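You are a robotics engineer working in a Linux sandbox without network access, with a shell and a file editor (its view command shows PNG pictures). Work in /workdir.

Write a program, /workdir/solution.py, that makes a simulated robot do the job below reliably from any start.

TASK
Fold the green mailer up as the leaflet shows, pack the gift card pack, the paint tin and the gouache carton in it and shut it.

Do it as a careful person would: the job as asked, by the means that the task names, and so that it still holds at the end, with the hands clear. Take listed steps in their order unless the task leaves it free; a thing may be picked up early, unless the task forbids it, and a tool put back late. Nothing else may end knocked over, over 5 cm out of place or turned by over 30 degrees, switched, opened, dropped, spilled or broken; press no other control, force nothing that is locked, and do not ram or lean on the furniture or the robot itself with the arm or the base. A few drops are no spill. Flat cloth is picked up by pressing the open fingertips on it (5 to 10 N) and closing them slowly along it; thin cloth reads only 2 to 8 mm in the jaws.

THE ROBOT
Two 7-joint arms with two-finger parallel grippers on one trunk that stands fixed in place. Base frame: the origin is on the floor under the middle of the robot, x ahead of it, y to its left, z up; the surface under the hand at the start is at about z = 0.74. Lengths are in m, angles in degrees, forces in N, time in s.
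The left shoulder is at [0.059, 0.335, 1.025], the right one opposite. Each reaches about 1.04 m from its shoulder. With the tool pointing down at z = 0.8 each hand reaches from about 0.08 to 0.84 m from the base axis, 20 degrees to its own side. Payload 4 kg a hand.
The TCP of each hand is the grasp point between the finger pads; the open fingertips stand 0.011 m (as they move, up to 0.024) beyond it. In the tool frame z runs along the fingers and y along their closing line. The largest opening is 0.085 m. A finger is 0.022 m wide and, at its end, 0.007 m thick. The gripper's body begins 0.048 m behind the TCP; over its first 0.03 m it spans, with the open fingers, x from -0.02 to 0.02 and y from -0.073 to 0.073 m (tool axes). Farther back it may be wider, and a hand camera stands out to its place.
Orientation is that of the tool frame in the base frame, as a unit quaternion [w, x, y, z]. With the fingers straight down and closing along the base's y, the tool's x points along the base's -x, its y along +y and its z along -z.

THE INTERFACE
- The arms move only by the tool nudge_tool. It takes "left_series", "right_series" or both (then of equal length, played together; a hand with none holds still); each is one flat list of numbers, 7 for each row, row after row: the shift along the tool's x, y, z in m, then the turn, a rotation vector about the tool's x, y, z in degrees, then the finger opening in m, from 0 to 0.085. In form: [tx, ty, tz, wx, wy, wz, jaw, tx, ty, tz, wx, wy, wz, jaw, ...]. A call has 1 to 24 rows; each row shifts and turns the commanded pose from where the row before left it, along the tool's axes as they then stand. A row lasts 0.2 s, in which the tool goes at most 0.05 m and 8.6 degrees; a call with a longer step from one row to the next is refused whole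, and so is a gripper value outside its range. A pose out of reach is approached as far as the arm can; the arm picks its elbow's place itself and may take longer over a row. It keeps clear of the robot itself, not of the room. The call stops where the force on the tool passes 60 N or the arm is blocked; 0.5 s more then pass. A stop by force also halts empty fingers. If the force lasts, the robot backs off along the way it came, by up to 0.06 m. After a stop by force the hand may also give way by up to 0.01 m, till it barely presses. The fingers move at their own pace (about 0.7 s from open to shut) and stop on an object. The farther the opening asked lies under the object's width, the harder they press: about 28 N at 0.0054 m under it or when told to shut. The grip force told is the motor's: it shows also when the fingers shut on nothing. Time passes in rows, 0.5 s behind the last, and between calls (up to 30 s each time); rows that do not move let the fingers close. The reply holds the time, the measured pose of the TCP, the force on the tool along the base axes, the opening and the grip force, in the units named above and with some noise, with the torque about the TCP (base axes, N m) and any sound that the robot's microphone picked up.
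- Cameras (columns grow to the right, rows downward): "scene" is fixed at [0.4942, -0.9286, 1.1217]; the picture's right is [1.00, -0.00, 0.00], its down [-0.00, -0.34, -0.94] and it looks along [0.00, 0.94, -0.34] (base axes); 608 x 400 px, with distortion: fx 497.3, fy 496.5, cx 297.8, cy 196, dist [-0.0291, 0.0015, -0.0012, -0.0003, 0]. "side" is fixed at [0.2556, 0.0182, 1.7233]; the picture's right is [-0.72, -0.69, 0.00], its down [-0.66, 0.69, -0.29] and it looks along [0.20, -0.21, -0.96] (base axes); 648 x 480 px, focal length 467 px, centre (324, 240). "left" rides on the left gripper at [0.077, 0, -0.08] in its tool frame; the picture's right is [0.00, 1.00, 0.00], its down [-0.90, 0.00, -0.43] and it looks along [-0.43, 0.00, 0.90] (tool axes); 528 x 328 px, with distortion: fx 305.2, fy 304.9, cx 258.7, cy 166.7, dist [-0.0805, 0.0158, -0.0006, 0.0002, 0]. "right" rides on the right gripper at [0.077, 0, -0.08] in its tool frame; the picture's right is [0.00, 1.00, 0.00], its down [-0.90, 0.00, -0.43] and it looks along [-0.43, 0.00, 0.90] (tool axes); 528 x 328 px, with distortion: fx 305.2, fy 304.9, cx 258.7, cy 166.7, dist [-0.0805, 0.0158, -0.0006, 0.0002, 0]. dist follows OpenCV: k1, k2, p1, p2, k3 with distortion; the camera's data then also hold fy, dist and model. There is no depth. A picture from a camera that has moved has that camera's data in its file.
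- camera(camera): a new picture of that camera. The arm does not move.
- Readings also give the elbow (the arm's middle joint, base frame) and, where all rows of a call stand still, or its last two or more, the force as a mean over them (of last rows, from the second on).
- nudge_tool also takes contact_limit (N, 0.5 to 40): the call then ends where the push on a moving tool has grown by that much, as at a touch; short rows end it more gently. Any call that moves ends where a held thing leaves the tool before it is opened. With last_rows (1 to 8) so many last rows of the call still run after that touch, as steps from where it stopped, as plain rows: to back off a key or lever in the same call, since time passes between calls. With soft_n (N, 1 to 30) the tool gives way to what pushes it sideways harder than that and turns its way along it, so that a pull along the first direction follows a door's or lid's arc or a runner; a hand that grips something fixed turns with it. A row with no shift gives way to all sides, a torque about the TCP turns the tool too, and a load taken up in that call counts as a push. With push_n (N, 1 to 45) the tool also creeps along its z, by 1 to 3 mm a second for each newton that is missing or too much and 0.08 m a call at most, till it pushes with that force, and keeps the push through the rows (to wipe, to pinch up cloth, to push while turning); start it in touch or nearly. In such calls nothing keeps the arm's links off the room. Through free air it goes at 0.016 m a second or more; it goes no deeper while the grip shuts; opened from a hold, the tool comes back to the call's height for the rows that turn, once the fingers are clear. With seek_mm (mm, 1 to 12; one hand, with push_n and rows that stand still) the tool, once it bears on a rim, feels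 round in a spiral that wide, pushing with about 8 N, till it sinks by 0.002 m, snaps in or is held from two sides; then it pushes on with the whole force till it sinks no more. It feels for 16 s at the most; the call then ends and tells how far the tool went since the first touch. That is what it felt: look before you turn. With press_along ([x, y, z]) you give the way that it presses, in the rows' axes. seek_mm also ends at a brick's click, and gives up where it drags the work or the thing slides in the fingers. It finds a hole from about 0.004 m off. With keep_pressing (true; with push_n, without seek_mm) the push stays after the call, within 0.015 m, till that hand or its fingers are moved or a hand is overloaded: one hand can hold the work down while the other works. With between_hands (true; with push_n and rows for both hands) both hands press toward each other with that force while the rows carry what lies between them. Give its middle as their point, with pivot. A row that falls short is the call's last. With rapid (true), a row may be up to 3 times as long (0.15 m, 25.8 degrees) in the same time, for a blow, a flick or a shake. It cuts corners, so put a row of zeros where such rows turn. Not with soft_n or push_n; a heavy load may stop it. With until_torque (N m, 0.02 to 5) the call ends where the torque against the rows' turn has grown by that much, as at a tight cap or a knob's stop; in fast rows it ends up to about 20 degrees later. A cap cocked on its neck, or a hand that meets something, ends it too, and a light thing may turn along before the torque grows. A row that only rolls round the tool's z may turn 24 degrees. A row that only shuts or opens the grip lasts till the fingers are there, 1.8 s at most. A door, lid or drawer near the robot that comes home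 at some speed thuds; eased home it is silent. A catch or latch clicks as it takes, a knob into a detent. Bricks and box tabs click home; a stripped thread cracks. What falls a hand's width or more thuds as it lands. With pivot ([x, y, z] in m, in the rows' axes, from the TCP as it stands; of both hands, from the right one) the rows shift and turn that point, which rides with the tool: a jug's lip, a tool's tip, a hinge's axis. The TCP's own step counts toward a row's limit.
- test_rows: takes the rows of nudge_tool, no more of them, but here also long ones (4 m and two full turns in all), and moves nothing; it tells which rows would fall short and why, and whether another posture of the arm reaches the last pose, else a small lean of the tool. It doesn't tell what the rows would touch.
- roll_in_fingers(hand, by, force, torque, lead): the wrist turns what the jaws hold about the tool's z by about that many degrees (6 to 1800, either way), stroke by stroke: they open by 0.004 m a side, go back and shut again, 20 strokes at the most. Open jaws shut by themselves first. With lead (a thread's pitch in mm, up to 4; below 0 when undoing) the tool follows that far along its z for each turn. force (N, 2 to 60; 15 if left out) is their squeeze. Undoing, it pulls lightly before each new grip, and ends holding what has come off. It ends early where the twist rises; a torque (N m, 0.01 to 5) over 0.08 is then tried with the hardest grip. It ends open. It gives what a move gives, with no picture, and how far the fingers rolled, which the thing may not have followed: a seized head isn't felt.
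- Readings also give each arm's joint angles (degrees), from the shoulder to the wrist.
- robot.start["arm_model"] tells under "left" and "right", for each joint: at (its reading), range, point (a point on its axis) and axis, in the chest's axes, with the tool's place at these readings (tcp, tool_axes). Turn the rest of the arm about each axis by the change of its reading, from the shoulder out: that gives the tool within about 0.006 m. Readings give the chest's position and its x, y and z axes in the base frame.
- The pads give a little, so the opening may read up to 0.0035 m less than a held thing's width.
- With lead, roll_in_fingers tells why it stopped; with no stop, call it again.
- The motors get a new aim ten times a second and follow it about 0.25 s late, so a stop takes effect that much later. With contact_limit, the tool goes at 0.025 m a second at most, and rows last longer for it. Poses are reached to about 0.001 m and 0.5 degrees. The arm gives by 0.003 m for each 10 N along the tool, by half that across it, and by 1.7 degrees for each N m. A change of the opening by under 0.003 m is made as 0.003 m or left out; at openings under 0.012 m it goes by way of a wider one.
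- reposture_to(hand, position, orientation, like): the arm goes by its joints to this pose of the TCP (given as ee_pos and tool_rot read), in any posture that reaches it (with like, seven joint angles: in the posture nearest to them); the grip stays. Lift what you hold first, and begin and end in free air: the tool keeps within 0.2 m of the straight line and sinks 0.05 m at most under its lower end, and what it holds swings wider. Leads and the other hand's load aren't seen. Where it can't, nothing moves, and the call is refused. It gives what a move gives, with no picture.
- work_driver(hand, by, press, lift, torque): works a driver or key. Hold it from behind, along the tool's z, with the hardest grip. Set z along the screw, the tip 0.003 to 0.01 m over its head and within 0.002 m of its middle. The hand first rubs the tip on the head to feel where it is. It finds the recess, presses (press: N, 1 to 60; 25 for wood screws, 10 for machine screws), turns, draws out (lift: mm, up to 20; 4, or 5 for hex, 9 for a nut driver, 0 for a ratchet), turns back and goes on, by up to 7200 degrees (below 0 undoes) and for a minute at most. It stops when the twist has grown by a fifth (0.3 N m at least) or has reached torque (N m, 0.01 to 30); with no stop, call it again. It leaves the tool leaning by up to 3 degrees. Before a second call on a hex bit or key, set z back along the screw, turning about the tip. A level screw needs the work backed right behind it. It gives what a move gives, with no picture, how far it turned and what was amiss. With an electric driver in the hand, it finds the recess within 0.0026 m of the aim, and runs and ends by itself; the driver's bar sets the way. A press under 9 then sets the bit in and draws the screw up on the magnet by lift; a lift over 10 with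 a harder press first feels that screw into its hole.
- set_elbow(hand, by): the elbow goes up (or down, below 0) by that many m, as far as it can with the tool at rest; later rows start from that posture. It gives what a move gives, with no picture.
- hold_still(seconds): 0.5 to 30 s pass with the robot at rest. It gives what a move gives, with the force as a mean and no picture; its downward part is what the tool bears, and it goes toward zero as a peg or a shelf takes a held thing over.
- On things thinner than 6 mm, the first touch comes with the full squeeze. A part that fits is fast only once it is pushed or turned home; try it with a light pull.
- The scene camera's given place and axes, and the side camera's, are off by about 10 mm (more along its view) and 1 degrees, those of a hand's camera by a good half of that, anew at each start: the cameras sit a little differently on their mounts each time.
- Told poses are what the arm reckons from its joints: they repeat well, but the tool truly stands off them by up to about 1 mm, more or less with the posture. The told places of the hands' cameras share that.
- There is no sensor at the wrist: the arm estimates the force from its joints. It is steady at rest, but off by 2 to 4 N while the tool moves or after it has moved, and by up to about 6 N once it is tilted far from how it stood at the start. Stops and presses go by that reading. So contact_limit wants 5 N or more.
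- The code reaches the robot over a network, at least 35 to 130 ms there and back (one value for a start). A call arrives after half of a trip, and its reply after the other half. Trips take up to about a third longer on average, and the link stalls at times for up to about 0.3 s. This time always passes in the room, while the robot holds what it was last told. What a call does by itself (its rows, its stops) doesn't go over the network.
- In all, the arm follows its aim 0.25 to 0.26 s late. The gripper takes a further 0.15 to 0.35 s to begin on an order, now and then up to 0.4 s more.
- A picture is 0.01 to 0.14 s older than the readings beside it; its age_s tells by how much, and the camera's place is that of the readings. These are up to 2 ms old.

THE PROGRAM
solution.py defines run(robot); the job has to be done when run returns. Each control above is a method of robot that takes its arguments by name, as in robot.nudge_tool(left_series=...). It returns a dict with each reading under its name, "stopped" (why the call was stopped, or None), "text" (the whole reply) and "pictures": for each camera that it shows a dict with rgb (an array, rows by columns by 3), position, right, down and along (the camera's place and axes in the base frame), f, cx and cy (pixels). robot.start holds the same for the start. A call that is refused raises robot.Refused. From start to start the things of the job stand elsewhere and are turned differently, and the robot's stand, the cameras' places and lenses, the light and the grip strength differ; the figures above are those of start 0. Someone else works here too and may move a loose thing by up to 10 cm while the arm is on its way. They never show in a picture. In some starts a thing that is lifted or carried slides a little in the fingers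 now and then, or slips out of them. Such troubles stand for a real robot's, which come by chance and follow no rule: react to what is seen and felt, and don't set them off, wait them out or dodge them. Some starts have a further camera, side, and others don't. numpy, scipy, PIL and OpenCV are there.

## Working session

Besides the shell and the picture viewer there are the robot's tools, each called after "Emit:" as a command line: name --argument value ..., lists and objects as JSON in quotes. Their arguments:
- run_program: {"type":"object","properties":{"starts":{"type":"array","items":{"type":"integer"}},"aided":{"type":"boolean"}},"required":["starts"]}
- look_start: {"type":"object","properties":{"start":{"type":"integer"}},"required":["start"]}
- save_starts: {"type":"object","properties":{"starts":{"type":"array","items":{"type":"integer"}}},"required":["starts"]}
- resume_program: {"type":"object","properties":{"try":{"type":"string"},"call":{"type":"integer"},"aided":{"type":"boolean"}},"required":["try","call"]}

Start 0 reads:
time: 0.0
left_ee_pos: [0.4993, 0.2133, 1.0225]
left_tool_rot: [0.0, 0.001, 1.0, 0.0]
left_contact_force: [0.0, 0.0, 0.0]
left_ft_torque: [0.0, 0.0, 0.0]
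left_grip_width: 0.0853
left_grip_force: 0.0
left_joint angles: [-10.0, 25.8, -38.1, 83.5, 16.1, 76.2, 151.0]
left_elbow: [0.2361, 0.3679, 1.4051]
right_ee_pos: [0.4786, -0.2573, 1.0465]
right_tool_rot: [0.001, 0.0, 1.0, 0.0]
right_contact_force: [0.0, 0.0, 0.0]
right_ft_torque: [0.0, 0.0, 0.0]
right_grip_width: 0.0853
right_grip_force: 0.1
right_joint angles: [-34.5, 35.2, -77.1, 85.4, 34.3, 86.3, 137.7]
right_elbow: [0.2499, -0.4731, 1.3721]
chest position: [-0.0001, 0.0001, 1.0248]
chest axes: [[1.0, 0.0004, 0.0], [-0.0004, 1.0, 0.0], [0.0, 0.0, 1.0]]
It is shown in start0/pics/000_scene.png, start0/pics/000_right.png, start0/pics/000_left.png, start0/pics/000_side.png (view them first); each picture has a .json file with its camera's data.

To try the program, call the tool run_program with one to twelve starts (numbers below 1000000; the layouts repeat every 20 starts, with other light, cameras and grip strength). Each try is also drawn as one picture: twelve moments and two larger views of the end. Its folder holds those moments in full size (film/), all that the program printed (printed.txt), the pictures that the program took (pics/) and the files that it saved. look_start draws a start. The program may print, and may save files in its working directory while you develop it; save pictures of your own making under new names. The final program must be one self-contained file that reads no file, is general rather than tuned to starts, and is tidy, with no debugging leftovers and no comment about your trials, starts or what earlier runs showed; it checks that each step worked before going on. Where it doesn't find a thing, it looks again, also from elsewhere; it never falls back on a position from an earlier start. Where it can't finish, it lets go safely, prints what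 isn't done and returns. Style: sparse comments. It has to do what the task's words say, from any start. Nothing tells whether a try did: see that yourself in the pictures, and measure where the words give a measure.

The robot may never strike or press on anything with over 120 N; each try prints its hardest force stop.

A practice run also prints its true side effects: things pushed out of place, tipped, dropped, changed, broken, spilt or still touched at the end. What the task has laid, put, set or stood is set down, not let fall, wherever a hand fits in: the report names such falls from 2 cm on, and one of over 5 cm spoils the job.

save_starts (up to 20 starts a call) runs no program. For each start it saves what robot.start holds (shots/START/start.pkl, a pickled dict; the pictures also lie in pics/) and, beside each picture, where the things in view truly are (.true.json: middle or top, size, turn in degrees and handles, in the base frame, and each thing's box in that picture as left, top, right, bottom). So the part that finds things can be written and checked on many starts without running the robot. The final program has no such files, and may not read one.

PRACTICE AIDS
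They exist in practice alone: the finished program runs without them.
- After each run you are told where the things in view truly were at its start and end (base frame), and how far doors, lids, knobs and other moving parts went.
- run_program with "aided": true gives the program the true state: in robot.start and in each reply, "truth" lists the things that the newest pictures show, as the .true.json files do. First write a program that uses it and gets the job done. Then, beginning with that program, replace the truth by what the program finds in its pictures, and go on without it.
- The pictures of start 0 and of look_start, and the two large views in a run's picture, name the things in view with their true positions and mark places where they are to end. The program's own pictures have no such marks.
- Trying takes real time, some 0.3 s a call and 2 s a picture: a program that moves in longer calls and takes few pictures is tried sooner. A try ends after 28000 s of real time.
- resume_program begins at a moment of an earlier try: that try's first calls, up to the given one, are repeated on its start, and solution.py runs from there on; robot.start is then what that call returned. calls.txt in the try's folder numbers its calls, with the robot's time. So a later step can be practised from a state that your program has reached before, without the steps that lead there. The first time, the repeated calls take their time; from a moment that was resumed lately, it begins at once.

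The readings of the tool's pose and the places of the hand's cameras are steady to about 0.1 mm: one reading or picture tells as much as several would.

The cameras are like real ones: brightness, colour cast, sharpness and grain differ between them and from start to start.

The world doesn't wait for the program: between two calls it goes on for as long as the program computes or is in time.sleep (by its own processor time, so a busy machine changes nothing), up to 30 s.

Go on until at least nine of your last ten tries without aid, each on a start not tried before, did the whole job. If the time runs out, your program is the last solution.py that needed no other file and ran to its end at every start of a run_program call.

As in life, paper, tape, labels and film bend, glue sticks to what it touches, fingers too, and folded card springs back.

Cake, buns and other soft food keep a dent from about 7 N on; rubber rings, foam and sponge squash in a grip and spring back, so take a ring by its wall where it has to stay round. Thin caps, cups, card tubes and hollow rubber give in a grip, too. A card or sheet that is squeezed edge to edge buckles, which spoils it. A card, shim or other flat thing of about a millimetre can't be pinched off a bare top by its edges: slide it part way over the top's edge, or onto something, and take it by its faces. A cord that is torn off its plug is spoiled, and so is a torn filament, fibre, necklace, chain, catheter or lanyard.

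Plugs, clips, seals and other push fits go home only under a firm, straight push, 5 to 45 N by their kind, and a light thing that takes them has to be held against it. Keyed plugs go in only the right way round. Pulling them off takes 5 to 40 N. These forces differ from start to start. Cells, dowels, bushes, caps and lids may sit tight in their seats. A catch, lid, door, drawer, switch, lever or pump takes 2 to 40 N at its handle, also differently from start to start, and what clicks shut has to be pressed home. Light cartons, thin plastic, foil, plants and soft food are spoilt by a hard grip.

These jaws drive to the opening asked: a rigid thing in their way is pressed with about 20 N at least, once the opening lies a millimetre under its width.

```bash
cd /workdir; ls -laR . | head -50; nproc; free -g; python3 -c "import cv2, scipy, numpy; print(cv2.__version__, scipy.__version__, numpy.__version__)"; cat start0/pics/*.json
```

```text
.:
total 16
drwxr-xr-x  4 agent agent 4096 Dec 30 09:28 .
drwxr-xr-x 22 root  root  4096 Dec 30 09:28 ..
drwxr-xr-x  2 agent agent 4096 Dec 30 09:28 pics
drwxr-xr-x  3 agent agent 4096 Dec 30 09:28 start0

./pics:
total 8
drwxr-xr-x 2 agent agent 4096 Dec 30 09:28 .
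drwxr-xr-x 4 agent agent 4096 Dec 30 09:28 ..

./start0:
total 12
drwxr-xr-x 3 agent agent 4096 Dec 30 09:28 .
drwxr-xr-x 4 agent agent 4096 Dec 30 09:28 ..
drwxr-xr-x 2 agent agent 4096 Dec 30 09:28 pics

./start0/pics:
total 1292
drwxr-xr-x 2 agent agent   4096 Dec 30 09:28 .
drwxr-xr-x 3 agent agent   4096 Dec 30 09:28 ..
-rw-r--r-- 1 agent agent    272 Jan  1  1970 000_left.json
-rw-r--r-- 1 agent agent 201293 Jan  1  1970 000_left.png
-rw-r--r-- 1 agent agent    276 Jan  1  1970 000_right.json
-rw-r--r-- 1 agent agent 225656 Jan  1  1970 000_right.png
-rw-r--r-- 1 agent agent    275 Jan  1  1970 000_scene.json
-rw-r--r-- 1 agent agent 387495 Jan  1  1970 000_scene.png
-rw-r--r-- 1 agent agent    199 Jan  1  1970 000_side.json
-rw-r--r-- 1 agent agent 471557 Jan  1  1970 000_side.png
2
               total        used        free      shared  buff/cache   available
Mem:               3           0           3           0           0           3
Swap:              0           0           0
4.12.0 1.16.1 2.3.5
{"position": [0.423, 0.2141, 1.102], "right": [0.0012, 1.0, -0.0013], "down": [0.9033, -0.0006, 0.429], "along": [0.429, -0.0018, -0.9033], "f": 305.2, "cx": 258.7, "cy": 166.7, "fy": 304.9, "dist": [-0.0805, 0.0158, -0.0006, 0.0002, 0], "model": "radial", "age_s": 0.032}{"position": [0.4013, -0.2569, 1.1264], "right": [0.0002, 1.0, -0.0006], "down": [0.9027, 0.0001, 0.4303], "along": [0.4303, -0.0006, -0.9027], "f": 305.2, "cx": 258.7, "cy": 166.7, "fy": 304.9, "dist": [-0.0805, 0.0158, -0.0006, 0.0002, 0], "model": "radial", "age_s": 0.039}{"position": [0.4942, -0.9286, 1.1217], "right": [1.0, -0.0029, 0.0], "down": [-0.001, -0.3351, -0.9422], "along": [0.0027, 0.9422, -0.3351], "f": 497.3, "cx": 297.8, "cy": 196.0, "fy": 496.5, "dist": [-0.0291, 0.0015, -0.0012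, -0.0003, 0], "model": "radial", "age_s": 0.051}{"position": [0.2556, 0.0182, 1.7233], "right": [-0.7193, -0.6947, 0.0], "down": [-0.6646, 0.6882, -0.2912], "along": [0.2023, -0.2095, -0.9567], "f": 466.8, "cx": 324.0, "cy": 240.0, "age_s": 0.102}
```

View /workdir/start0/pics/000_scene.png

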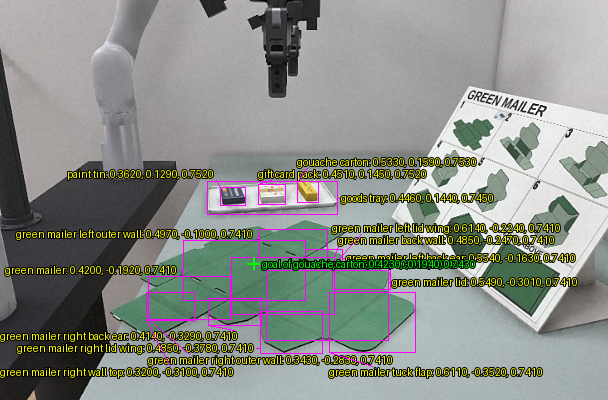

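View /workdir/start0/pics/000_right.png

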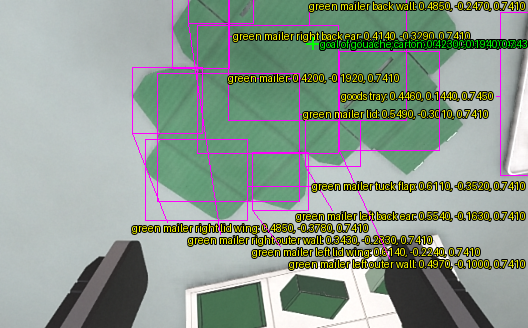

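View /workdir/start0/pics/000_left.png

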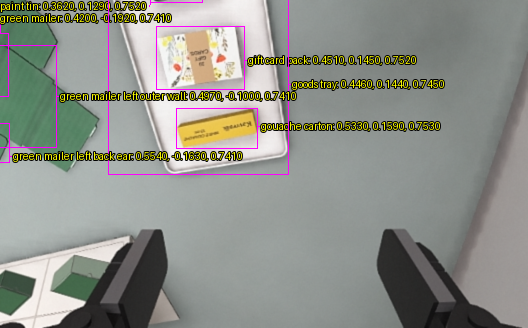

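View /workdir/start0/pics/000_side.png

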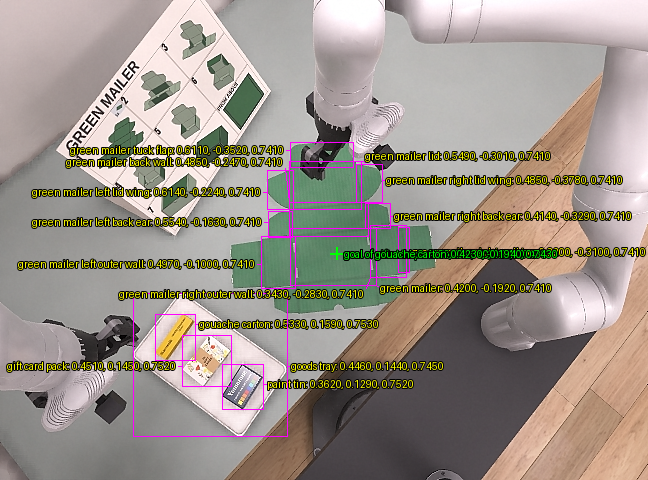

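Emit:
save_starts --starts '[0,1,2,3,4,5,6,7,8,9,10,11,12,13,14,15,16,17,18,19]'

```text
shots/0: start.pkl, pics/000_scene.true.json, pics/000_right.true.json, pics/000_left.true.json, pics/000_side.true.json
shots/1: start.pkl, pics/000_scene.true.json, pics/000_right.true.json, pics/000_left.true.json, pics/000_side.true.json
shots/2: start.pkl, pics/000_scene.true.json, pics/000_right.true.json, pics/000_left.true.json, pics/000_side.true.json
shots/3: start.pkl, pics/000_scene.true.json, pics/000_right.true.json, pics/000_left.true.json, pics/000_side.true.json
shots/4: start.pkl, pics/000_scene.true.json, pics/000_right.true.json, pics/000_left.true.json, pics/000_side.true.json
shots/5: start.pkl, pics/000_scene.true.json, pics/000_right.true.json, pics/000_left.true.json, pics/000_side.true.json
shots/6: start.pkl, pics/000_scene.true.json, pics/000_right.true.json, pics/000_left.true.json, pics/000_side.true.json
shots/7: start.pkl, pics/000_scene.true.json, pics/000_right.true.json, pics/000_left.true.json, pics/000_side.true.json
shots/8: start.pkl, pics/000_scene.true.json, pics/000_right.true.json, pics/000_left.true.json, pics/000_side.true.json
shots/9: start.pkl, pics/000_scene.true.json, pics/000_right.true.json, pics/000_left.true.json, pics/000_side.true.json
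shots/10: start.pkl, pics/000_scene.true.json, pics/000_right.true.json, pics/000_left.true.json, pics/000_side.true.json
shots/11: start.pkl, pics/000_scene.true.json, pics/000_right.true.json, pics/000_left.true.json, pics/000_side.true.json
shots/12: start.pkl, pics/000_scene.true.json, pics/000_right.true.json, pics/000_left.true.json, pics/000_side.true.json
shots/13: start.pkl, pics/000_scene.true.json, pics/000_right.true.json, pics/000_left.true.json, pics/000_side.true.json
shots/14: start.pkl, pics/000_scene.true.json, pics/000_right.true.json, pics/000_left.true.json, pics/000_side.true.json
shots/15: start.pkl, pics/000_scene.true.json, pics/000_right.true.json, pics/000_left.true.json, pics/000_side.true.json
shots/16: start.pkl, pics/000_scene.true.json, pics/000_right.true.json, pics/000_left.true.json, pics/000_side.true.json
shots/17: start.pkl, pics/000_scene.true.json, pics/000_right.true.json, pics/000_left.true.json, pics/000_side.true.json
shots/18: start.pkl, pics/000_scene.true.json, pics/000_right.true.json, pics/000_left.true.json, pics/000_side.true.json
shots/19: start.pkl, pics/000_scene.true.json, pics/000_right.true.json, pics/000_left.true.json, pics/000_side.true.json
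```

```bash
cd /workdir; ls -la shots/0 shots/0/pics; python3 -c "
import json,pickle
for c in ['scene','side','left','right']:
    print(c)
    d=json.load(open(f'shots/0/pics/000_{c}.true.json'))
    if isinstance(d,dict):
        for k,v in d.items(): print(k,v)
    else:
        for x in d: print(x)
s=pickle.load(open('shots/0/start.pkl','rb'))
for k,v in s.items():
    if k!='pictures': print(k,v)
print({k:list(v.keys()) for k,v in s['pictures'].items()})
"
```

```text
shots/0:
total 2656
drwxr-xr-x  3 agent agent    4096 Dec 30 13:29 .
drwxr-xr-x 22 agent agent    4096 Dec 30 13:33 ..
drwxr-xr-x  2 agent agent    4096 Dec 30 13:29 pics
-rw-r--r--  1 agent agent 2707213 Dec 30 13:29 start.pkl

shots/0/pics:
total 1252
drwxr-xr-x 2 agent agent   4096 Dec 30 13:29 .
drwxr-xr-x 3 agent agent   4096 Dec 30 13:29 ..
-rw-r--r-- 1 agent agent    272 Jan  1  1970 000_left.json
-rw-r--r-- 1 agent agent 194130 Jan  1  1970 000_left.png
-rw-r--r-- 1 agent agent   3125 Jan  1  1970 000_left.true.json
-rw-r--r-- 1 agent agent    276 Jan  1  1970 000_right.json
-rw-r--r-- 1 agent agent 207022 Jan  1  1970 000_right.png
-rw-r--r-- 1 agent agent   3245 Jan  1  1970 000_right.true.json
-rw-r--r-- 1 agent agent    275 Jan  1  1970 000_scene.json
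-rw-r--r-- 1 agent agent 378792 Jan  1  1970 000_scene.png
-rw-r--r-- 1 agent agent   3369 Jan  1  1970 000_scene.true.json
-rw-r--r-- 1 agent agent    199 Jan  1  1970 000_side.json
-rw-r--r-- 1 agent agent 451695 Jan  1  1970 000_side.png
-rw-r--r-- 1 agent agent   3369 Jan  1  1970 000_side.true.json
scene
time_s 0.0
things [{'name': 'green mailer', 'centre': [0.42, -0.192, 0.741], 'size': [0.176, 0.108, 0.003], 'yaw': -130.0, 'tilt': 0, 'foot_top_z': [0.74, 0.743], 'box': [183, 240, 305, 300]}, {'name': 'gift card pack', 'centre': [0.451, 0.145, 0.752], 'size': [0.085, 0.054, 0.016], 'yaw': -82.0, 'tilt': 0, 'foot_top_z': [0.744, 0.76], 'box': [258, 184, 285, 204]}, {'name': 'green mailer inside', 'top': [0.423, -0.194, 0.743], 'size': [0.132, 0.081], 'yaw': -130.0}, {'name': 'paint tin', 'centre': [0.362, 0.129, 0.752], 'size': [0.072, 0.05, 0.017], 'yaw': -77.0, 'tilt': 0, 'foot_top_z': [0.744, 0.761], 'box': [220, 187, 245, 205]}, {'name': 'gouache carton', 'centre': [0.533, 0.159, 0.753], 'size': [0.092, 0.026, 0.019], 'yaw': -78.0, 'tilt': 0, 'foot_top_z': [0.744, 0.763], 'box': [297, 181, 318, 202]}, {'name': 'goods tray', 'centre': [0.446, 0.144, 0.745], 'size': [0.16, 0.28, 0.011], 'yaw': -80.0, 'tilt': 0, 'foot_top_z': [0.74, 0.751], 'box': [207, 181, 337, 214]}, {'name': 'green mailer back wall', 'centre': [0.485, -0.247, 0.741], 'moves': 'turns', 'axis': [-0.64, -0.77, 0.0], 'pivot': [0.461, -0.226, 0.741], 'now': -0.0, 'shut_open': [90.0, 0.0], 'box': [231, 257, 334, 314]}, {'name': 'green mailer lid', 'centre': [0.549, -0.301, 0.741], 'moves': 'turns', 'axis': [-0.64, -0.77, 0.0], 'pivot': [0.509, -0.267, 0.741], 'now': -0.0, 'shut_open': [90.0, 0.0], 'box': [266, 270, 388, 340]}, {'name': 'green mailer right back ear', 'centre': [0.414, -0.329, 0.741],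 'handles': [[0.4, -0.34, 0.741]], 'moves': 'turns', 'axis': [-0.77, 0.64, 0.0], 'pivot': [0.431, -0.312, 0.741], 'now': 0.0, 'shut_open': [90.0, 0.0], 'box': [208, 298, 261, 325]}, {'name': 'green mailer right lid wing', 'centre': [0.485, -0.378, 0.741], 'handles': [[0.478, -0.402, 0.741]], 'moves': 'turns', 'axis': [-0.77, 0.64, 0.0], 'pivot': [0.499, -0.359, 0.741], 'now': 0.0, 'shut_open': [90.0, 0.0], 'box': [260, 311, 322, 353]}, {'name': 'green mailer left back ear', 'centre': [0.554, -0.163, 0.741], 'handles': [[0.563, -0.146, 0.741]], 'moves': 'turns', 'axis': [0.77, -0.64, 0.0], 'pivot': [0.54, -0.182, 0.741], 'now': 0.0, 'shut_open': [90.0, 0.0], 'box': [305, 249, 342, 268]}, {'name': 'green mailer right outer wall', 'centre': [0.343, -0.283, 0.741], 'moves': 'turns', 'axis': [-0.77, 0.64, 0.0], 'pivot': [0.363, -0.259, 0.741], 'now': -0.0, 'shut_open': [90.0, 0.0], 'box': [148, 276, 230, 319]}, {'name': 'green mailer left lid wing', 'centre': [0.614, -0.224, 0.741], 'handles': [[0.637, -0.214, 0.741]], 'moves': 'turns', 'axis': [0.77, -0.64, 0.0], 'pivot': [0.598, -0.241, 0.741], 'now': 0.0, 'shut_open': [90.0, 0.0], 'box': [332, 266, 390, 289]}, {'name': 'green mailer left outer wall', 'centre': [0.497, -0.1, 0.741], 'moves': 'turns', 'axis': [0.77, -0.64, 0.0], 'pivot': [0.477, -0.124, 0.741], 'now': -0.0, 'shut_open': [90.0, 0.0], 'box': [259, 229, 327, 257]}, {'name': 'green mailer tuck flap', 'centre': [0.611, -0.352, 0.741], 'handles': [[0.626, -0.365, 0.741]], 'moves': 'turns', 'axis': [-0.64, -0.77, 0.0], 'pivot': [0.589, -0.334, 0.741], 'now': -0.0, 'shut_open': [90.0, 0.0], 'box': [329, 292, 415, 352]}, {'name': 'green mailer right wall top', 'centre': [0.32, -0.31, 0.741], 'moves': 'turns', 'axis': [-0.77, 0.64, 0.0], 'pivot': [0.322, -0.307, 0.741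], 'now': 0.0, 'shut_open': [90.0, 0.0], 'box': [146, 292, 194, 320]}]
side
time_s 0.0
things [{'name': 'green mailer', 'centre': [0.42, -0.192, 0.741], 'size': [0.176, 0.108, 0.003], 'yaw': -130.0, 'tilt': 0, 'foot_top_z': [0.74, 0.743], 'box': [290, 228, 376, 285]}, {'name': 'gift card pack', 'centre': [0.451, 0.145, 0.752], 'size': [0.085, 0.054, 0.016], 'yaw': -82.0, 'tilt': 0, 'foot_top_z': [0.744, 0.76], 'box': [182, 335, 231, 386]}, {'name': 'green mailer inside', 'top': [0.423, -0.194, 0.743], 'size': [0.132, 0.081], 'yaw': -130.0}, {'name': 'paint tin', 'centre': [0.362, 0.129, 0.752], 'size': [0.072, 0.05, 0.017], 'yaw': -77.0, 'tilt': 0, 'foot_top_z': [0.744, 0.761], 'box': [222, 364, 263, 409]}, {'name': 'gouache carton', 'centre': [0.533, 0.159, 0.753], 'size': [0.092, 0.026, 0.019], 'yaw': -78.0, 'tilt': 0, 'foot_top_z': [0.744, 0.763], 'box': [155, 314, 195, 360]}, {'name': 'goods tray', 'centre': [0.446, 0.144, 0.745], 'size': [0.16, 0.28, 0.011], 'yaw': -80.0, 'tilt': 0, 'foot_top_z': [0.74, 0.751], 'box': [133, 293, 287, 436]}, {'name': 'green mailer back wall', 'centre': [0.485, -0.247, 0.741], 'moves': 'turns', 'axis': [-0.64, -0.77, 0.0], 'pivot': [0.461, -0.226, 0.741], 'now': -0.0, 'shut_open': [90.0, 0.0], 'box': [289, 202, 368, 236]}, {'name': 'green mailer lid', 'centre': [0.549, -0.301, 0.741], 'moves': 'turns', 'axis': [-0.64, -0.77, 0.0], 'pivot': [0.509, -0.267, 0.741], 'now': -0.0, 'shut_open': [90.0, 0.0], 'box': [289, 161, 361, 209]}, {'name': 'green mailer right back ear', 'centre': [0.414, -0.329, 0.741], 'handles': [[0.4, -0.34, 0.741]], 'moves': 'turns', 'axis': [-0.77, 0.64, 0.0], 'pivot': [0.431, -0.312, 0.741], 'now': 0.0, 'shut_open': [90.0, 0.0], 'box': [365, 203, 390, 228]}, {'name': 'green mailer right lid wing', 'centre': [0.485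, -0.378, 0.741], 'handles': [[0.478, -0.402, 0.741]], 'moves': 'turns', 'axis': [-0.77, 0.64, 0.0], 'pivot': [0.499, -0.359, 0.741], 'now': 0.0, 'shut_open': [90.0, 0.0], 'box': [356, 164, 382, 202]}, {'name': 'green mailer left back ear', 'centre': [0.554, -0.163, 0.741], 'handles': [[0.563, -0.146, 0.741]], 'moves': 'turns', 'axis': [0.77, -0.64, 0.0], 'pivot': [0.54, -0.182, 0.741], 'now': 0.0, 'shut_open': [90.0, 0.0], 'box': [268, 211, 292, 237]}, {'name': 'green mailer right outer wall', 'centre': [0.343, -0.283, 0.741], 'moves': 'turns', 'axis': [-0.77, 0.64, 0.0], 'pivot': [0.363, -0.259, 0.741], 'now': -0.0, 'shut_open': [90.0, 0.0], 'box': [370, 225, 406, 277]}, {'name': 'green mailer left lid wing', 'centre': [0.614, -0.224, 0.741], 'handles': [[0.637, -0.214, 0.741]], 'moves': 'turns', 'axis': [0.77, -0.64, 0.0], 'pivot': [0.598, -0.241, 0.741], 'now': 0.0, 'shut_open': [90.0, 0.0], 'box': [267, 170, 293, 209]}, {'name': 'green mailer left outer wall', 'centre': [0.497, -0.1, 0.741], 'moves': 'turns', 'axis': [0.77, -0.64, 0.0], 'pivot': [0.477, -0.124, 0.741], 'now': -0.0, 'shut_open': [90.0, 0.0], 'box': [261, 236, 295, 288]}, {'name': 'green mailer tuck flap', 'centre': [0.611, -0.352, 0.741], 'handles': [[0.626, -0.365, 0.741]], 'moves': 'turns', 'axis': [-0.64, -0.77, 0.0], 'pivot': [0.589, -0.334, 0.741], 'now': -0.0, 'shut_open': [90.0, 0.0], 'box': [290, 142, 353, 167]}, {'name': 'green mailer right wall top', 'centre': [0.32, -0.31, 0.741], 'moves': 'turns', 'axis': [-0.77, 0.64, 0.0], 'pivot': [0.322, -0.307, 0.741], 'now': 0.0, 'shut_open': [90.0, 0.0], 'box': [398, 227, 409, 272]}]
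left
time_s 0.0
things [{'name': 'green mailer', 'centre': [0.42, -0.192, 0.741], 'size': [0.176, 0.108, 0.003], 'yaw': -130.0, 'tilt': 0, 'foot_top_z': [0.74, 0.743], 'box': [-15, 33, 8, 96]}, {'name': 'gift card pack', 'centre': [0.451, 0.145, 0.752], 'size': [0.085, 0.054, 0.016], 'yaw': -82.0, 'tilt': 0, 'foot_top_z': [0.744, 0.76], 'box': [156, 26, 244, 89]}, {'name': 'green mailer inside', 'top': [0.423, -0.194, 0.743], 'size': [0.132, 0.081], 'yaw': -130.0}, {'name': 'paint tin', 'centre': [0.362, 0.129, 0.752], 'size': [0.072, 0.05, 0.017], 'yaw': -77.0, 'tilt': 0, 'foot_top_z': [0.744, 0.761], 'box': [150, -10, 202, 2]}, {'name': 'gouache carton', 'centre': [0.533, 0.159, 0.753], 'size': [0.092, 0.026, 0.019], 'yaw': -78.0, 'tilt': 0, 'foot_top_z': [0.744, 0.763], 'box': [176, 108, 257, 148]}, {'name': 'goods tray', 'centre': [0.446, 0.144, 0.745], 'size': [0.16, 0.28, 0.011], 'yaw': -80.0, 'tilt': 0, 'foot_top_z': [0.74, 0.751], 'box': [108, -10, 288, 174]}, {'name': 'green mailer back wall', 'centre': [0.485, -0.247, 0.741], 'moves': 'turns', 'axis': [-0.64, -0.77, 0.0], 'pivot': [0.461, -0.226, 0.741], 'now': -0.0, 'shut_open': [90.0, 0.0]}, {'name': 'green mailer lid', 'centre': [0.549, -0.301, 0.741], 'moves': 'turns', 'axis': [-0.64, -0.77, 0.0], 'pivot': [0.509, -0.267, 0.741], 'now': -0.0, 'shut_open': [90.0, 0.0]}, {'name': 'green mailer right back ear', 'centre': [0.414, -0.329, 0.741], 'handles': [[0.4, -0.34, 0.741]], 'moves': 'turns', 'axis': [-0.77, 0.64, 0.0], 'pivot': [0.431, -0.312, 0.741], 'now': 0.0, 'shut_open': [90.0, 0.0]}, {'name': 'green mailer right lid wing', 'centre': [0.485, -0.378, 0.741], 'handles': [[0.478, -0.402, 0.741]], 'moves': 'turns', 'axis': [-0.77, 0.64, 0.0], 'pivot': [0.499, -0.359, 0.741], 'now': 0.0, 'shut_open': [90.0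, 0.0]}, {'name': 'green mailer left back ear', 'centre': [0.554, -0.163, 0.741], 'handles': [[0.563, -0.146, 0.741]], 'moves': 'turns', 'axis': [0.77, -0.64, 0.0], 'pivot': [0.54, -0.182, 0.741], 'now': 0.0, 'shut_open': [90.0, 0.0], 'box': [-16, 123, 9, 162]}, {'name': 'green mailer right outer wall', 'centre': [0.343, -0.283, 0.741], 'moves': 'turns', 'axis': [-0.77, 0.64, 0.0], 'pivot': [0.363, -0.259, 0.741], 'now': -0.0, 'shut_open': [90.0, 0.0]}, {'name': 'green mailer left lid wing', 'centre': [0.614, -0.224, 0.741], 'handles': [[0.637, -0.214, 0.741]], 'moves': 'turns', 'axis': [0.77, -0.64, 0.0], 'pivot': [0.598, -0.241, 0.741], 'now': 0.0, 'shut_open': [90.0, 0.0]}, {'name': 'green mailer left outer wall', 'centre': [0.497, -0.1, 0.741], 'moves': 'turns', 'axis': [0.77, -0.64, 0.0], 'pivot': [0.477, -0.124, 0.741], 'now': -0.0, 'shut_open': [90.0, 0.0], 'box': [-15, 45, 56, 147]}, {'name': 'green mailer tuck flap', 'centre': [0.611, -0.352, 0.741], 'handles': [[0.626, -0.365, 0.741]], 'moves': 'turns', 'axis': [-0.64, -0.77, 0.0], 'pivot': [0.589, -0.334, 0.741], 'now': -0.0, 'shut_open': [90.0, 0.0]}, {'name': 'green mailer right wall top', 'centre': [0.32, -0.31, 0.741], 'moves': 'turns', 'axis': [-0.77, 0.64, 0.0], 'pivot': [0.322, -0.307, 0.741], 'now': 0.0, 'shut_open': [90.0, 0.0]}]
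right
time_s 0.0
things [{'name': 'green mailer', 'centre': [0.42, -0.192, 0.741], 'size': [0.176, 0.108, 0.003], 'yaw': -130.0, 'tilt': 0, 'foot_top_z': [0.74, 0.743], 'box': [228, -10, 406, 120]}, {'name': 'gift card pack', 'centre': [0.451, 0.145, 0.752], 'size': [0.085, 0.054, 0.016], 'yaw': -82.0, 'tilt': 0, 'foot_top_z': [0.744, 0.76]}, {'name': 'green mailer inside', 'top': [0.423, -0.194, 0.743], 'size': [0.132, 0.081], 'yaw': -130.0}, {'name': 'paint tin', 'centre': [0.362, 0.129, 0.752], 'size': [0.072, 0.05, 0.017], 'yaw': -77.0, 'tilt': 0, 'foot_top_z': [0.744, 0.761]}, {'name': 'gouache carton', 'centre': [0.533, 0.159, 0.753], 'size': [0.092, 0.026, 0.019], 'yaw': -78.0, 'tilt': 0, 'foot_top_z': [0.744, 0.763]}, {'name': 'goods tray', 'centre': [0.446, 0.144, 0.745], 'size': [0.16, 0.28, 0.011], 'yaw': -80.0, 'tilt': 0, 'foot_top_z': [0.74, 0.751], 'box': [500, 12, 533, 175]}, {'name': 'green mailer back wall', 'centre': [0.485, -0.247, 0.741], 'moves': 'turns', 'axis': [-0.64, -0.77, 0.0], 'pivot': [0.461, -0.226, 0.741], 'now': -0.0, 'shut_open': [90.0, 0.0], 'box': [197, 25, 338, 153]}, {'name': 'green mailer lid', 'centre': [0.549, -0.301, 0.741], 'moves': 'turns', 'axis': [-0.64, -0.77, 0.0], 'pivot': [0.509, -0.267, 0.741], 'now': -0.0, 'shut_open': [90.0, 0.0], 'box': [157, 73, 299, 201]}, {'name': 'green mailer right back ear', 'centre': [0.414, -0.329, 0.741], 'handles': [[0.4, -0.34, 0.741]], 'moves': 'turns', 'axis': [-0.77, 0.64, 0.0], 'pivot': [0.431, -0.312, 0.741], 'now': 0.0, 'shut_open': [90.0, 0.0], 'box': [172, -1, 229, 68]}, {'name': 'green mailer right lid wing', 'centre': [0.485, -0.378, 0.741], 'handles': [[0.478, -0.402, 0.741]], 'moves': 'turns', 'axis': [-0.77, 0.64, 0.0], 'pivot': [0.499, -0.359, 0.741], 'now': 0.0, 'shut_open': [90.0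, 0.0], 'box': [132, 67, 202, 133]}, {'name': 'green mailer left back ear', 'centre': [0.554, -0.163, 0.741], 'handles': [[0.563, -0.146, 0.741]], 'moves': 'turns', 'axis': [0.77, -0.64, 0.0], 'pivot': [0.54, -0.182, 0.741], 'now': 0.0, 'shut_open': [90.0, 0.0], 'box': [305, 120, 360, 166]}, {'name': 'green mailer right outer wall', 'centre': [0.343, -0.283, 0.741], 'moves': 'turns', 'axis': [-0.77, 0.64, 0.0], 'pivot': [0.363, -0.259, 0.741], 'now': -0.0, 'shut_open': [90.0, 0.0], 'box': [188, -10, 253, 23]}, {'name': 'green mailer left lid wing', 'centre': [0.614, -0.224, 0.741], 'handles': [[0.637, -0.214, 0.741]], 'moves': 'turns', 'axis': [0.77, -0.64, 0.0], 'pivot': [0.598, -0.241, 0.741], 'now': 0.0, 'shut_open': [90.0, 0.0], 'box': [252, 152, 308, 210]}, {'name': 'green mailer left outer wall', 'centre': [0.497, -0.1, 0.741], 'moves': 'turns', 'axis': [0.77, -0.64, 0.0], 'pivot': [0.477, -0.124, 0.741], 'now': -0.0, 'shut_open': [90.0, 0.0], 'box': [339, 51, 439, 150]}, {'name': 'green mailer tuck flap', 'centre': [0.611, -0.352, 0.741], 'handles': [[0.626, -0.365, 0.741]], 'moves': 'turns', 'axis': [-0.64, -0.77, 0.0], 'pivot': [0.589, -0.334, 0.741], 'now': -0.0, 'shut_open': [90.0, 0.0], 'box': [145, 139, 247, 220]}, {'name': 'green mailer right wall top', 'centre': [0.32, -0.31, 0.741], 'moves': 'turns', 'axis': [-0.77, 0.64, 0.0], 'pivot': [0.322, -0.307, 0.741], 'now': 0.0, 'shut_open': [90.0, 0.0]}]
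stopped None
text time: 0.0
left_ee_pos: [0.4993, 0.2133, 1.0225]
left_tool_rot: [0.0, 0.001, 1.0, 0.0]
left_contact_force: [0.0, 0.0, 0.0]
left_ft_torque: [0.0, 0.0, 0.0]
left_grip_width: 0.0853
left_grip_force: 0.0
left_joint angles: [-10.0, 25.8, -38.1, 83.5, 16.1, 76.2, 151.0]
left_elbow: [0.2361, 0.3679, 1.4051]
right_ee_pos: [0.4786, -0.2573, 1.0465]
right_tool_rot: [0.001, 0.0, 1.0, 0.0]
right_contact_force: [0.0, 0.0, 0.0]
right_ft_torque: [0.0, 0.0, 0.0]
right_grip_width: 0.0853
right_grip_force: 0.1
right_joint angles: [-34.5, 35.2, -77.1, 85.4, 34.3, 86.3, 137.7]
right_elbow: [0.2499, -0.4731, 1.3721]
chest position: [-0.0001, 0.0001, 1.0248]
chest axes: [[1.0, 0.0004, 0.0], [-0.0004, 1.0, 0.0], [0.0, 0.0, 1.0]]
time 0.0
left_ee_pos [0.4993, 0.2133, 1.0225]
left_tool_rot [0.0, 0.001, 1.0, 0.0]
left_contact_force [0.0, 0.0, 0.0]
left_ft_torque [0.0, 0.0, 0.0]
left_grip_width 0.0853
left_grip_force 0.0
left_joint angles [-10.0, 25.8, -38.1, 83.5, 16.1, 76.2, 151.0]
left_elbow [0.2361, 0.3679, 1.4051]
right_ee_pos [0.4786, -0.2573, 1.0465]
right_tool_rot [0.001, 0.0, 1.0, 0.0]
right_contact_force [0.0, 0.0, 0.0]
right_ft_torque [0.0, 0.0, 0.0]
right_grip_width 0.0853
right_grip_force 0.1
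right_joint angles [-34.5, 35.2, -77.1, 85.4, 34.3, 86.3, 137.7]
right_elbow [0.2499, -0.4731, 1.3721]
chest position [-0.0001, 0.0001, 1.0248]
chest axes [[1.0, 0.0004, 0.0], [-0.0004, 1.0, 0.0], [0.0, 0.0, 1.0]]
arm_model {'left': {'at': [-9.98, 25.81, -38.09, 83.48, 16.05, 76.22, 150.95], 'range': [[-175.0, 175.0], [-126.0, 126.0], [-175.0, 175.0], [2.0, 145.0], [-175.0, 175.0], [-117.0, 117.0], [-175.0, 175.0]], 'point': [[0.06, 0.33, -0.1284], [0.0591, 0.3353, 0.0], [0.1482, 0.3574, 0.1894], [0.2358, 0.3678, 0.3805], [0.41, 0.2636, 0.3326], [0.4997, 0.2133, 0.3073], [0.4996, 0.2131, 0.1399]], 'axis': [[0.0, 0.0, -1.0], [-0.1732, 0.9849, 0.0], [0.4289, 0.0754, 0.9002], [0.4107, 0.8713, -0.2686], [0.8481, -0.4732, -0.2382], [0.4872, 0.8733, -0.0001], [-0.0001, 0.0, -1.0]], 'slides': [False, False, False, False, False, False, False], 'tcp': [0.4996, 0.2131, -0.0022], 'tool_axes': [[-1.0, 0.0019, 0.0001], [0.0019, 1.0, 0.0], [-0.0001, 0.0, -1.0]]}, 'right': {'at': [-34.51, 35.2, -77.12, 85.43, 34.29, 86.33, 137.66], 'range': [[-175.0, 175.0], [-126.0, 126.0], [-175.0, 175.0], [2.0, 145.0], [-175.0, 175.0], [-117.0, 117.0], [-175.0, 175.0]], 'point': [[0.06, -0.33, -0.1284], [0.057, -0.3344, 0.0], [0.1533, -0.4084, 0.1719], [0.2498, -0.4731, 0.3474], [0.4003, -0.329, 0.3379], [0.4783, -0.2577, 0.3312], [0.4784, -0.2575, 0.1637]], 'axis': [[0.0, 0.0, 1.0], [0.5666, 0.824, 0.0], [-0.475, 0.3266, -0.8171], [-0.5302, 0.6349, 0.562], [-0.738, -0.6719, 0.0629], [-0.6733, 0.7394, -0.0003], [-0.0009, -0.0005, 1.0]], 'slides': [False, False, False, False, False, False, False], 'tcp': [0.4785, -0.2574, 0.0217], 'tool_axes': [[-1.0, 0.0004, -0.0009], [0.0004, 1.0, 0.0005], [0.0009, 0.0005, -1.0]]}}
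{'scene': ['position', 'right', 'down', 'along', 'f', 'cx', 'cy', 'fy', 'dist', 'model', 'age_s', 'rgb'], 'right': ['position', 'right', 'down', 'along', 'f', 'cx', 'cy', 'fy', 'dist', 'model', 'age_s', 'rgb'], 'left': ['position', 'right', 'down', 'along', 'f', 'cx', 'cy', 'fy', 'dist', 'model', 'age_s', 'rgb'], 'side': ['position', 'right', 'down', 'along', 'f', 'cx', 'cy', 'age_s', 'rgb']}
```

```bash
cd /workdir; mkdir -p v; cat > /tmp/summ.py <<'E'
import json,pickle,numpy as np
for s in range(20):
    d=json.load(open(f'shots/{s}/pics/000_scene.true.json'))
    st=pickle.load(open(f'shots/{s}/start.pkl','rb'))
    print(s, list(st['pictures'].keys()), st['left_ee_pos'], st['right_ee_pos'], st['chest position'])
    for t in d['things']:
        if 'moves' in t: continue
        print('    ',t['name'],t.get('centre',t.get('top')),t['size'],t['yaw'],t.get('foot_top_z'))
E
python3 /tmp/summ.py
python3 - <<'E'
import cv2
im=cv2.imread('/workdir/shots/0/pics/000_side.png')
cv2.imwrite('/workdir/v/a.png',cv2.resize(im[0:240,40:290],None,fx=4,fy=4,interpolation=cv2.INTER_CUBIC))
cv2.imwrite('/workdir/v/b.png',cv2.resize(im[120:340,215:455],None,fx=4,fy=4,interpolation=cv2.INTER_CUBIC))
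E
```

```text
0 ['scene', 'right', 'left', 'side'] [0.4993, 0.2133, 1.0225] [0.4786, -0.2573, 1.0465] [-0.0001, 0.0001, 1.0248]
     green mailer [0.42, -0.192, 0.741] [0.176, 0.108, 0.003] -130.0 [0.74, 0.743]
     gift card pack [0.451, 0.145, 0.752] [0.085, 0.054, 0.016] -82.0 [0.744, 0.76]
     green mailer inside [0.423, -0.194, 0.743] [0.132, 0.081] -130.0 None
     paint tin [0.362, 0.129, 0.752] [0.072, 0.05, 0.017] -77.0 [0.744, 0.761]
     gouache carton [0.533, 0.159, 0.753] [0.092, 0.026, 0.019] -78.0 [0.744, 0.763]
     goods tray [0.446, 0.144, 0.745] [0.16, 0.28, 0.011] -80.0 [0.74, 0.751]
1 ['scene', 'right', 'left', 'side'] [0.4449, 0.1154, 1.0713] [0.4913, -0.2326, 1.0019] [0.0001, -0.0, 1.0249]
     green mailer [0.475, -0.233, 0.741] [0.176, 0.108, 0.003] -41.0 [0.74, 0.743]
     gift card pack [0.485, 0.167, 0.752] [0.085, 0.054, 0.016] -80.0 [0.744, 0.76]
     green mailer inside [0.478, -0.23, 0.743] [0.132, 0.081] -41.0 None
     paint tin [0.397, 0.149, 0.752] [0.072, 0.05, 0.017] -75.0 [0.744, 0.761]
     gouache carton [0.566, 0.184, 0.753] [0.092, 0.026, 0.019] -76.0 [0.744, 0.763]
2 ['scene', 'right', 'left', 'side'] [0.4374, 0.1415, 1.0632] [0.5205, -0.2844, 0.9961] [0.0001, 0.0, 1.0248]
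     green mailer [0.355, -0.181, 0.741] [0.176, 0.108, 0.003] -97.0 [0.74, 0.743]
     gift card pack [0.396, 0.164, 0.752] [0.085, 0.054, 0.016] -93.0 [0.744, 0.76]
     green mailer inside [0.359, -0.182, 0.743] [0.132, 0.081] -97.0 None
     paint tin [0.306, 0.166, 0.752] [0.072, 0.05, 0.017] -88.0 [0.744, 0.761]
     gouache carton [0.479, 0.163, 0.753] [0.092, 0.026, 0.019] -89.0 [0.744, 0.763]
     goods tray [0.391, 0.165, 0.745] [0.16, 0.28, 0.011] -91.0 [0.74, 0.751]
3 ['scene', 'right', 'left', 'side'] [0.4364, 0.1452, 1.0496] [0.433, -0.1544, 1.0663] [-0.0001, -0.0001, 1.0248]
     green mailer [0.411, -0.177, 0.741] [0.176, 0.108, 0.003] -102.0 [0.74, 0.743]
     gift card pack [0.469, 0.169, 0.752] [0.085, 0.054, 0.016] -89.0 [0.744, 0.76]
     green mailer inside [0.415, -0.178, 0.743] [0.132, 0.081] -102.0 None
     paint tin [0.379, 0.165, 0.752] [0.072, 0.05, 0.017] -84.0 [0.744, 0.761]
     gouache carton [0.552, 0.173, 0.753] [0.092, 0.026, 0.019] -85.0 [0.744, 0.763]
     goods tray [0.464, 0.169, 0.745] [0.16, 0.28, 0.011] -87.0 [0.74, 0.751]
4 ['scene', 'right', 'left', 'side'] [0.4827, 0.2497, 1.0412] [0.5217, -0.1496, 1.0275] [0.0, 0.0002, 1.0248]
     green mailer [0.453, -0.18, 0.741] [0.176, 0.108, 0.003] -98.0 [0.74, 0.743]
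     gift card pack [0.484, 0.228, 0.752] [0.085, 0.054, 0.016] -92.0 [0.744, 0.76]
     green mailer inside [0.457, -0.181, 0.743] [0.132, 0.081] -98.0 None
     paint tin [0.394, 0.227, 0.752] [0.072, 0.05, 0.017] -87.0 [0.744, 0.761]
     gouache carton [0.567, 0.228, 0.753] [0.092, 0.026, 0.019] -88.0 [0.744, 0.763]
     goods tray [0.479, 0.228, 0.745] [0.16, 0.28, 0.011] -90.0 [0.74, 0.751]
5 ['scene', 'right', 'left', 'side'] [0.5034, 0.2038, 1.0441] [0.5132, -0.1808, 0.9945] [-0.0001, -0.0001, 1.0249]
     green mailer [0.522, -0.192, 0.741] [0.176, 0.108, 0.003] -134.0 [0.74, 0.743]
     gift card pack [0.507, 0.229, 0.752] [0.085, 0.054, 0.016] -81.0 [0.744, 0.76]
     green mailer inside [0.525, -0.194, 0.743] [0.132, 0.081] -134.0 None
     paint tin [0.418, 0.212, 0.752] [0.072, 0.05, 0.017] -76.0 [0.744, 0.761]
     gouache carton [0.588, 0.245, 0.753] [0.092, 0.026, 0.019] -77.0 [0.744, 0.763]
     goods tray [0.502, 0.228, 0.745] [0.16, 0.28, 0.011] -79.0 [0.74, 0.751]
6 ['scene', 'right', 'left', 'side'] [0.4811, 0.2521, 1.0728] [0.4987, -0.2167, 1.0363] [-0.0002, 0.0, 1.025]
     green mailer [0.446, -0.133, 0.741] [0.176, 0.108, 0.003] -118.0 [0.74, 0.743]
     gift card pack [0.448, 0.2, 0.752] [0.085, 0.054, 0.016] -111.0 [0.744, 0.76]
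     green mailer inside [0.45, -0.135, 0.743] [0.132, 0.081] -118.0 None
     paint tin [0.363, 0.23, 0.752] [0.072, 0.05, 0.017] -106.0 [0.744, 0.761]
     gouache carton [0.526, 0.172, 0.753] [0.092, 0.026, 0.019] -107.0 [0.744, 0.763]
     goods tray [0.443, 0.201, 0.745] [0.16, 0.28, 0.011] -109.0 [0.74, 0.751]
7 ['scene', 'right', 'left', 'side'] [0.521, 0.1552, 1.0167] [0.4669, -0.2785, 1.0579] [0.0, 0.0, 1.0249]
     green mailer [0.366, -0.242, 0.741] [0.176, 0.108, 0.003] -91.0 [0.74, 0.743]
     gift card pack [0.443, 0.134, 0.752] [0.085, 0.054, 0.016] -83.0 [0.744, 0.76]
     green mailer inside [0.37, -0.242, 0.743] [0.132, 0.081] -91.0 None
     paint tin [0.354, 0.119, 0.752] [0.072, 0.05, 0.017] -78.0 [0.744, 0.761]
     gouache carton [0.525, 0.147, 0.753] [0.092, 0.026, 0.019] -79.0 [0.744, 0.763]
     goods tray [0.438, 0.133, 0.745] [0.16, 0.28, 0.011] -81.0 [0.74, 0.751]
8 ['scene', 'right', 'left', 'side'] [0.4713, 0.2703, 1.0362] [0.4169, -0.1925, 1.0781] [-0.0001, 0.0, 1.0249]
     green mailer [0.476, -0.147, 0.741] [0.176, 0.108, 0.003] -61.0 [0.74, 0.743]
     gift card pack [0.527, 0.204, 0.752] [0.085, 0.054, 0.016] -111.0 [0.744, 0.76]
     green mailer inside [0.48, -0.145, 0.743] [0.132, 0.081] -61.0 None
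     paint tin [0.442, 0.233, 0.752] [0.072, 0.05, 0.017] -106.0 [0.744, 0.761]
     gouache carton [0.606, 0.177, 0.753] [0.092, 0.026, 0.019] -107.0 [0.744, 0.763]
     goods tray [0.523, 0.205, 0.745] [0.16, 0.28, 0.011] -109.0 [0.74, 0.751]
9 ['scene', 'right', 'left', 'side'] [0.5263, 0.133, 0.9756] [0.419, -0.19, 1.0779] [-0.0001, 0.0, 1.0249]
     green mailer [0.4, -0.213, 0.741] [0.176, 0.108, 0.003] -118.0 [0.74, 0.743]
     gift card pack [0.437, 0.161, 0.752] [0.085, 0.054, 0.016] -78.0 [0.744, 0.76]
     green mailer inside [0.404, -0.215, 0.743] [0.132, 0.081] -118.0 None
     paint tin [0.35, 0.14, 0.752] [0.072, 0.05, 0.017] -73.0 [0.744, 0.761]
     gouache carton [0.518, 0.181, 0.753] [0.092, 0.026, 0.019] -74.0 [0.744, 0.763]
     goods tray [0.433, 0.16, 0.745] [0.16, 0.28, 0.011] -76.0 [0.74, 0.751]
10 ['scene', 'right', 'left', 'side'] [0.5195, 0.1594, 0.9871] [0.495, -0.225, 1.03] [0.0001, -0.0, 1.025]
     green mailer [0.468, -0.167, 0.741] [0.176, 0.108, 0.003] -112.0 [0.74, 0.743]
     gift card pack [0.447, 0.143, 0.752] [0.085, 0.054, 0.016] -85.0 [0.744, 0.76]
     green mailer inside [0.472, -0.168, 0.743] [0.132, 0.081] -112.0 None
     paint tin [0.358, 0.131, 0.752] [0.072, 0.05, 0.017] -80.0 [0.744, 0.761]
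     gouache carton [0.529, 0.153, 0.753] [0.092, 0.026, 0.019] -81.0 [0.744, 0.763]
     goods tray [0.442, 0.142, 0.745] [0.16, 0.28, 0.011] -83.0 [0.74, 0.751]
11 ['scene', 'right', 'left', 'side'] [0.5439, 0.3186, 1.0089] [0.4404, -0.1331, 1.0638] [0.0001, -0.0, 1.0249]
     green mailer [0.379, -0.17, 0.741] [0.176, 0.108, 0.003] -45.0 [0.74, 0.743]
     gift card pack [0.42, 0.194, 0.752] [0.085, 0.054, 0.016] -101.0 [0.744, 0.76]
     green mailer inside [0.382, -0.167, 0.743] [0.132, 0.081] -45.0 None
     paint tin [0.331, 0.208, 0.752] [0.072, 0.05, 0.017] -96.0 [0.744, 0.761]
     gouache carton [0.502, 0.182, 0.753] [0.092, 0.026, 0.019] -97.0 [0.744, 0.763]
     goods tray [0.415, 0.195, 0.745] [0.16, 0.28, 0.011] -99.0 [0.74, 0.751]
12 ['scene', 'right', 'left', 'side'] [0.5165, 0.1684, 1.039] [0.4322, -0.1574, 1.0639] [-0.0001, 0.0001, 1.0247]
     green mailer [0.355, -0.195, 0.741] [0.176, 0.108, 0.003] -75.0 [0.74, 0.743]
     gift card pack [0.411, 0.167, 0.752] [0.085, 0.054, 0.016] -101.0 [0.744, 0.76]
     green mailer inside [0.358, -0.194, 0.743] [0.132, 0.081] -75.0 None
     paint tin [0.322, 0.181, 0.752] [0.072, 0.05, 0.017] -96.0 [0.744, 0.761]
     gouache carton [0.493, 0.155, 0.753] [0.092, 0.026, 0.019] -97.0 [0.744, 0.763]
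     goods tray [0.406, 0.168, 0.745] [0.16, 0.28, 0.011] -99.0 [0.74, 0.751]
13 ['scene', 'right', 'left', 'side'] [0.5176, 0.1666, 0.9821] [0.5045, -0.2017, 1.0215] [-0.0001, -0.0, 1.0247]
     green mailer [0.419, -0.145, 0.741] [0.176, 0.108, 0.003] -150.0 [0.74, 0.743]
     gift card pack [0.393, 0.14, 0.752] [0.085, 0.054, 0.016] -86.0 [0.744, 0.76]
     green mailer inside [0.421, -0.149, 0.743] [0.132, 0.081] -150.0 None
     paint tin [0.304, 0.13, 0.752] [0.072, 0.05, 0.017] -81.0 [0.744, 0.761]
     gouache carton [0.476, 0.149, 0.753] [0.092, 0.026, 0.019] -82.0 [0.744, 0.763]
     goods tray [0.388, 0.139, 0.745] [0.16, 0.28, 0.011] -84.0 [0.74, 0.751]
14 ['scene', 'right', 'left', 'side'] [0.5045, 0.2021, 1.0543] [0.4365, -0.1454, 1.0479] [0.0001, 0.0002, 1.0247]
     green mailer [0.484, -0.192, 0.741] [0.176, 0.108, 0.003] -160.0 [0.74, 0.743]
     gift card pack [0.507, 0.187, 0.752] [0.085, 0.054, 0.016] -87.0 [0.744, 0.76]
     green mailer inside [0.485, -0.195, 0.743] [0.132, 0.081] -160.0 None
     paint tin [0.417, 0.179, 0.752] [0.072, 0.05, 0.017] -82.0 [0.744, 0.761]
     gouache carton [0.589, 0.195, 0.753] [0.092, 0.026, 0.019] -83.0 [0.744, 0.763]
     goods tray [0.502, 0.187, 0.745] [0.16, 0.28, 0.011] -85.0 [0.74, 0.751]
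15 ['scene', 'right', 'left', 'side'] [0.4641, 0.283, 1.0587] [0.452, -0.0881, 1.0734] [-0.0001, 0.0001, 1.0248]
     green mailer [0.455, -0.055, 0.741] [0.176, 0.108, 0.003] -56.0 [0.74, 0.743]
     gift card pack [0.478, 0.287, 0.752] [0.085, 0.054, 0.016] -93.0 [0.744, 0.76]
     green mailer inside [0.458, -0.053, 0.743] [0.132, 0.081] -56.0 None
     paint tin [0.388, 0.288, 0.752] [0.072, 0.05, 0.017] -88.0 [0.744, 0.761]
     gouache carton [0.561, 0.285, 0.753] [0.092, 0.026, 0.019] -89.0 [0.744, 0.763]
     goods tray [0.473, 0.287, 0.745] [0.16, 0.28, 0.011] -91.0 [0.74, 0.751]
16 ['scene', 'right', 'left', 'side'] [0.4808, 0.2538, 1.046] [0.4971, -0.22, 1.0631] [0.0001, 0.0, 1.0248]
     green mailer [0.482, -0.187, 0.741] [0.176, 0.108, 0.003] -59.0 [0.74, 0.743]
     gift card pack [0.476, 0.202, 0.752] [0.085, 0.054, 0.016] -109.0 [0.744, 0.76]
     green mailer inside [0.485, -0.185, 0.743] [0.132, 0.081] -59.0 None
     paint tin [0.39, 0.229, 0.752] [0.072, 0.05, 0.017] -104.0 [0.744, 0.761]
     gouache carton [0.555, 0.178, 0.753] [0.092, 0.026, 0.019] -105.0 [0.744, 0.763]
     goods tray [0.471, 0.204, 0.745] [0.16, 0.28, 0.011] -107.0 [0.74, 0.751]
17 ['scene', 'right', 'left', 'side'] [0.5173, 0.1649, 0.9834] [0.4766, -0.262, 1.0423] [0.0002, -0.0, 1.0247]
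     green mailer [0.487, -0.17, 0.741] [0.176, 0.108, 0.003] -63.0 [0.74, 0.743]
     gift card pack [0.464, 0.161, 0.752] [0.085, 0.054, 0.016] -83.0 [0.744, 0.76]
     green mailer inside [0.491, -0.168, 0.743] [0.132, 0.081] -63.0 None
     paint tin [0.375, 0.147, 0.752] [0.072, 0.05, 0.017] -78.0 [0.744, 0.761]
     gouache carton [0.546, 0.174, 0.753] [0.092, 0.026, 0.019] -79.0 [0.744, 0.763]
     goods tray [0.459, 0.16, 0.745] [0.16, 0.28, 0.011] -81.0 [0.74, 0.751]
18 ['scene', 'right', 'left', 'side'] [0.4493, 0.3055, 1.0402] [0.4551, -0.0658, 1.0654] [-0.0, 0.0001, 1.0247]
     green mailer [0.416, -0.098, 0.741] [0.176, 0.108, 0.003] -71.0 [0.74, 0.743]
     gift card pack [0.486, 0.291, 0.752] [0.085, 0.054, 0.016] -78.0 [0.744, 0.76]
     green mailer inside [0.42, -0.096, 0.743] [0.132, 0.081] -71.0 None
     paint tin [0.398, 0.269, 0.752] [0.072, 0.05, 0.017] -73.0 [0.744, 0.761]
     gouache carton [0.566, 0.311, 0.753] [0.092, 0.026, 0.019] -74.0 [0.744, 0.763]
     goods tray [0.481, 0.29, 0.745] [0.16, 0.28, 0.011] -76.0 [0.74, 0.751]
19 ['scene', 'right', 'left', 'side'] [0.4319, 0.1572, 1.0798] [0.4974, -0.2185, 1.005] [0.0001, 0.0001, 1.025]
     green mailer [0.437, -0.144, 0.741] [0.176, 0.108, 0.003] -130.0 [0.74, 0.743]
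     gift card pack [0.486, 0.19, 0.752] [0.085, 0.054, 0.016] -78.0 [0.744, 0.76]
     green mailer inside [0.441, -0.147, 0.743] [0.132, 0.081] -130.0 None
     paint tin [0.399, 0.169, 0.752] [0.072, 0.05, 0.017] -73.0 [0.744, 0.761]
     gouache carton [0.567, 0.209, 0.753] [0.092, 0.026, 0.019] -74.0 [0.744, 0.763]
```

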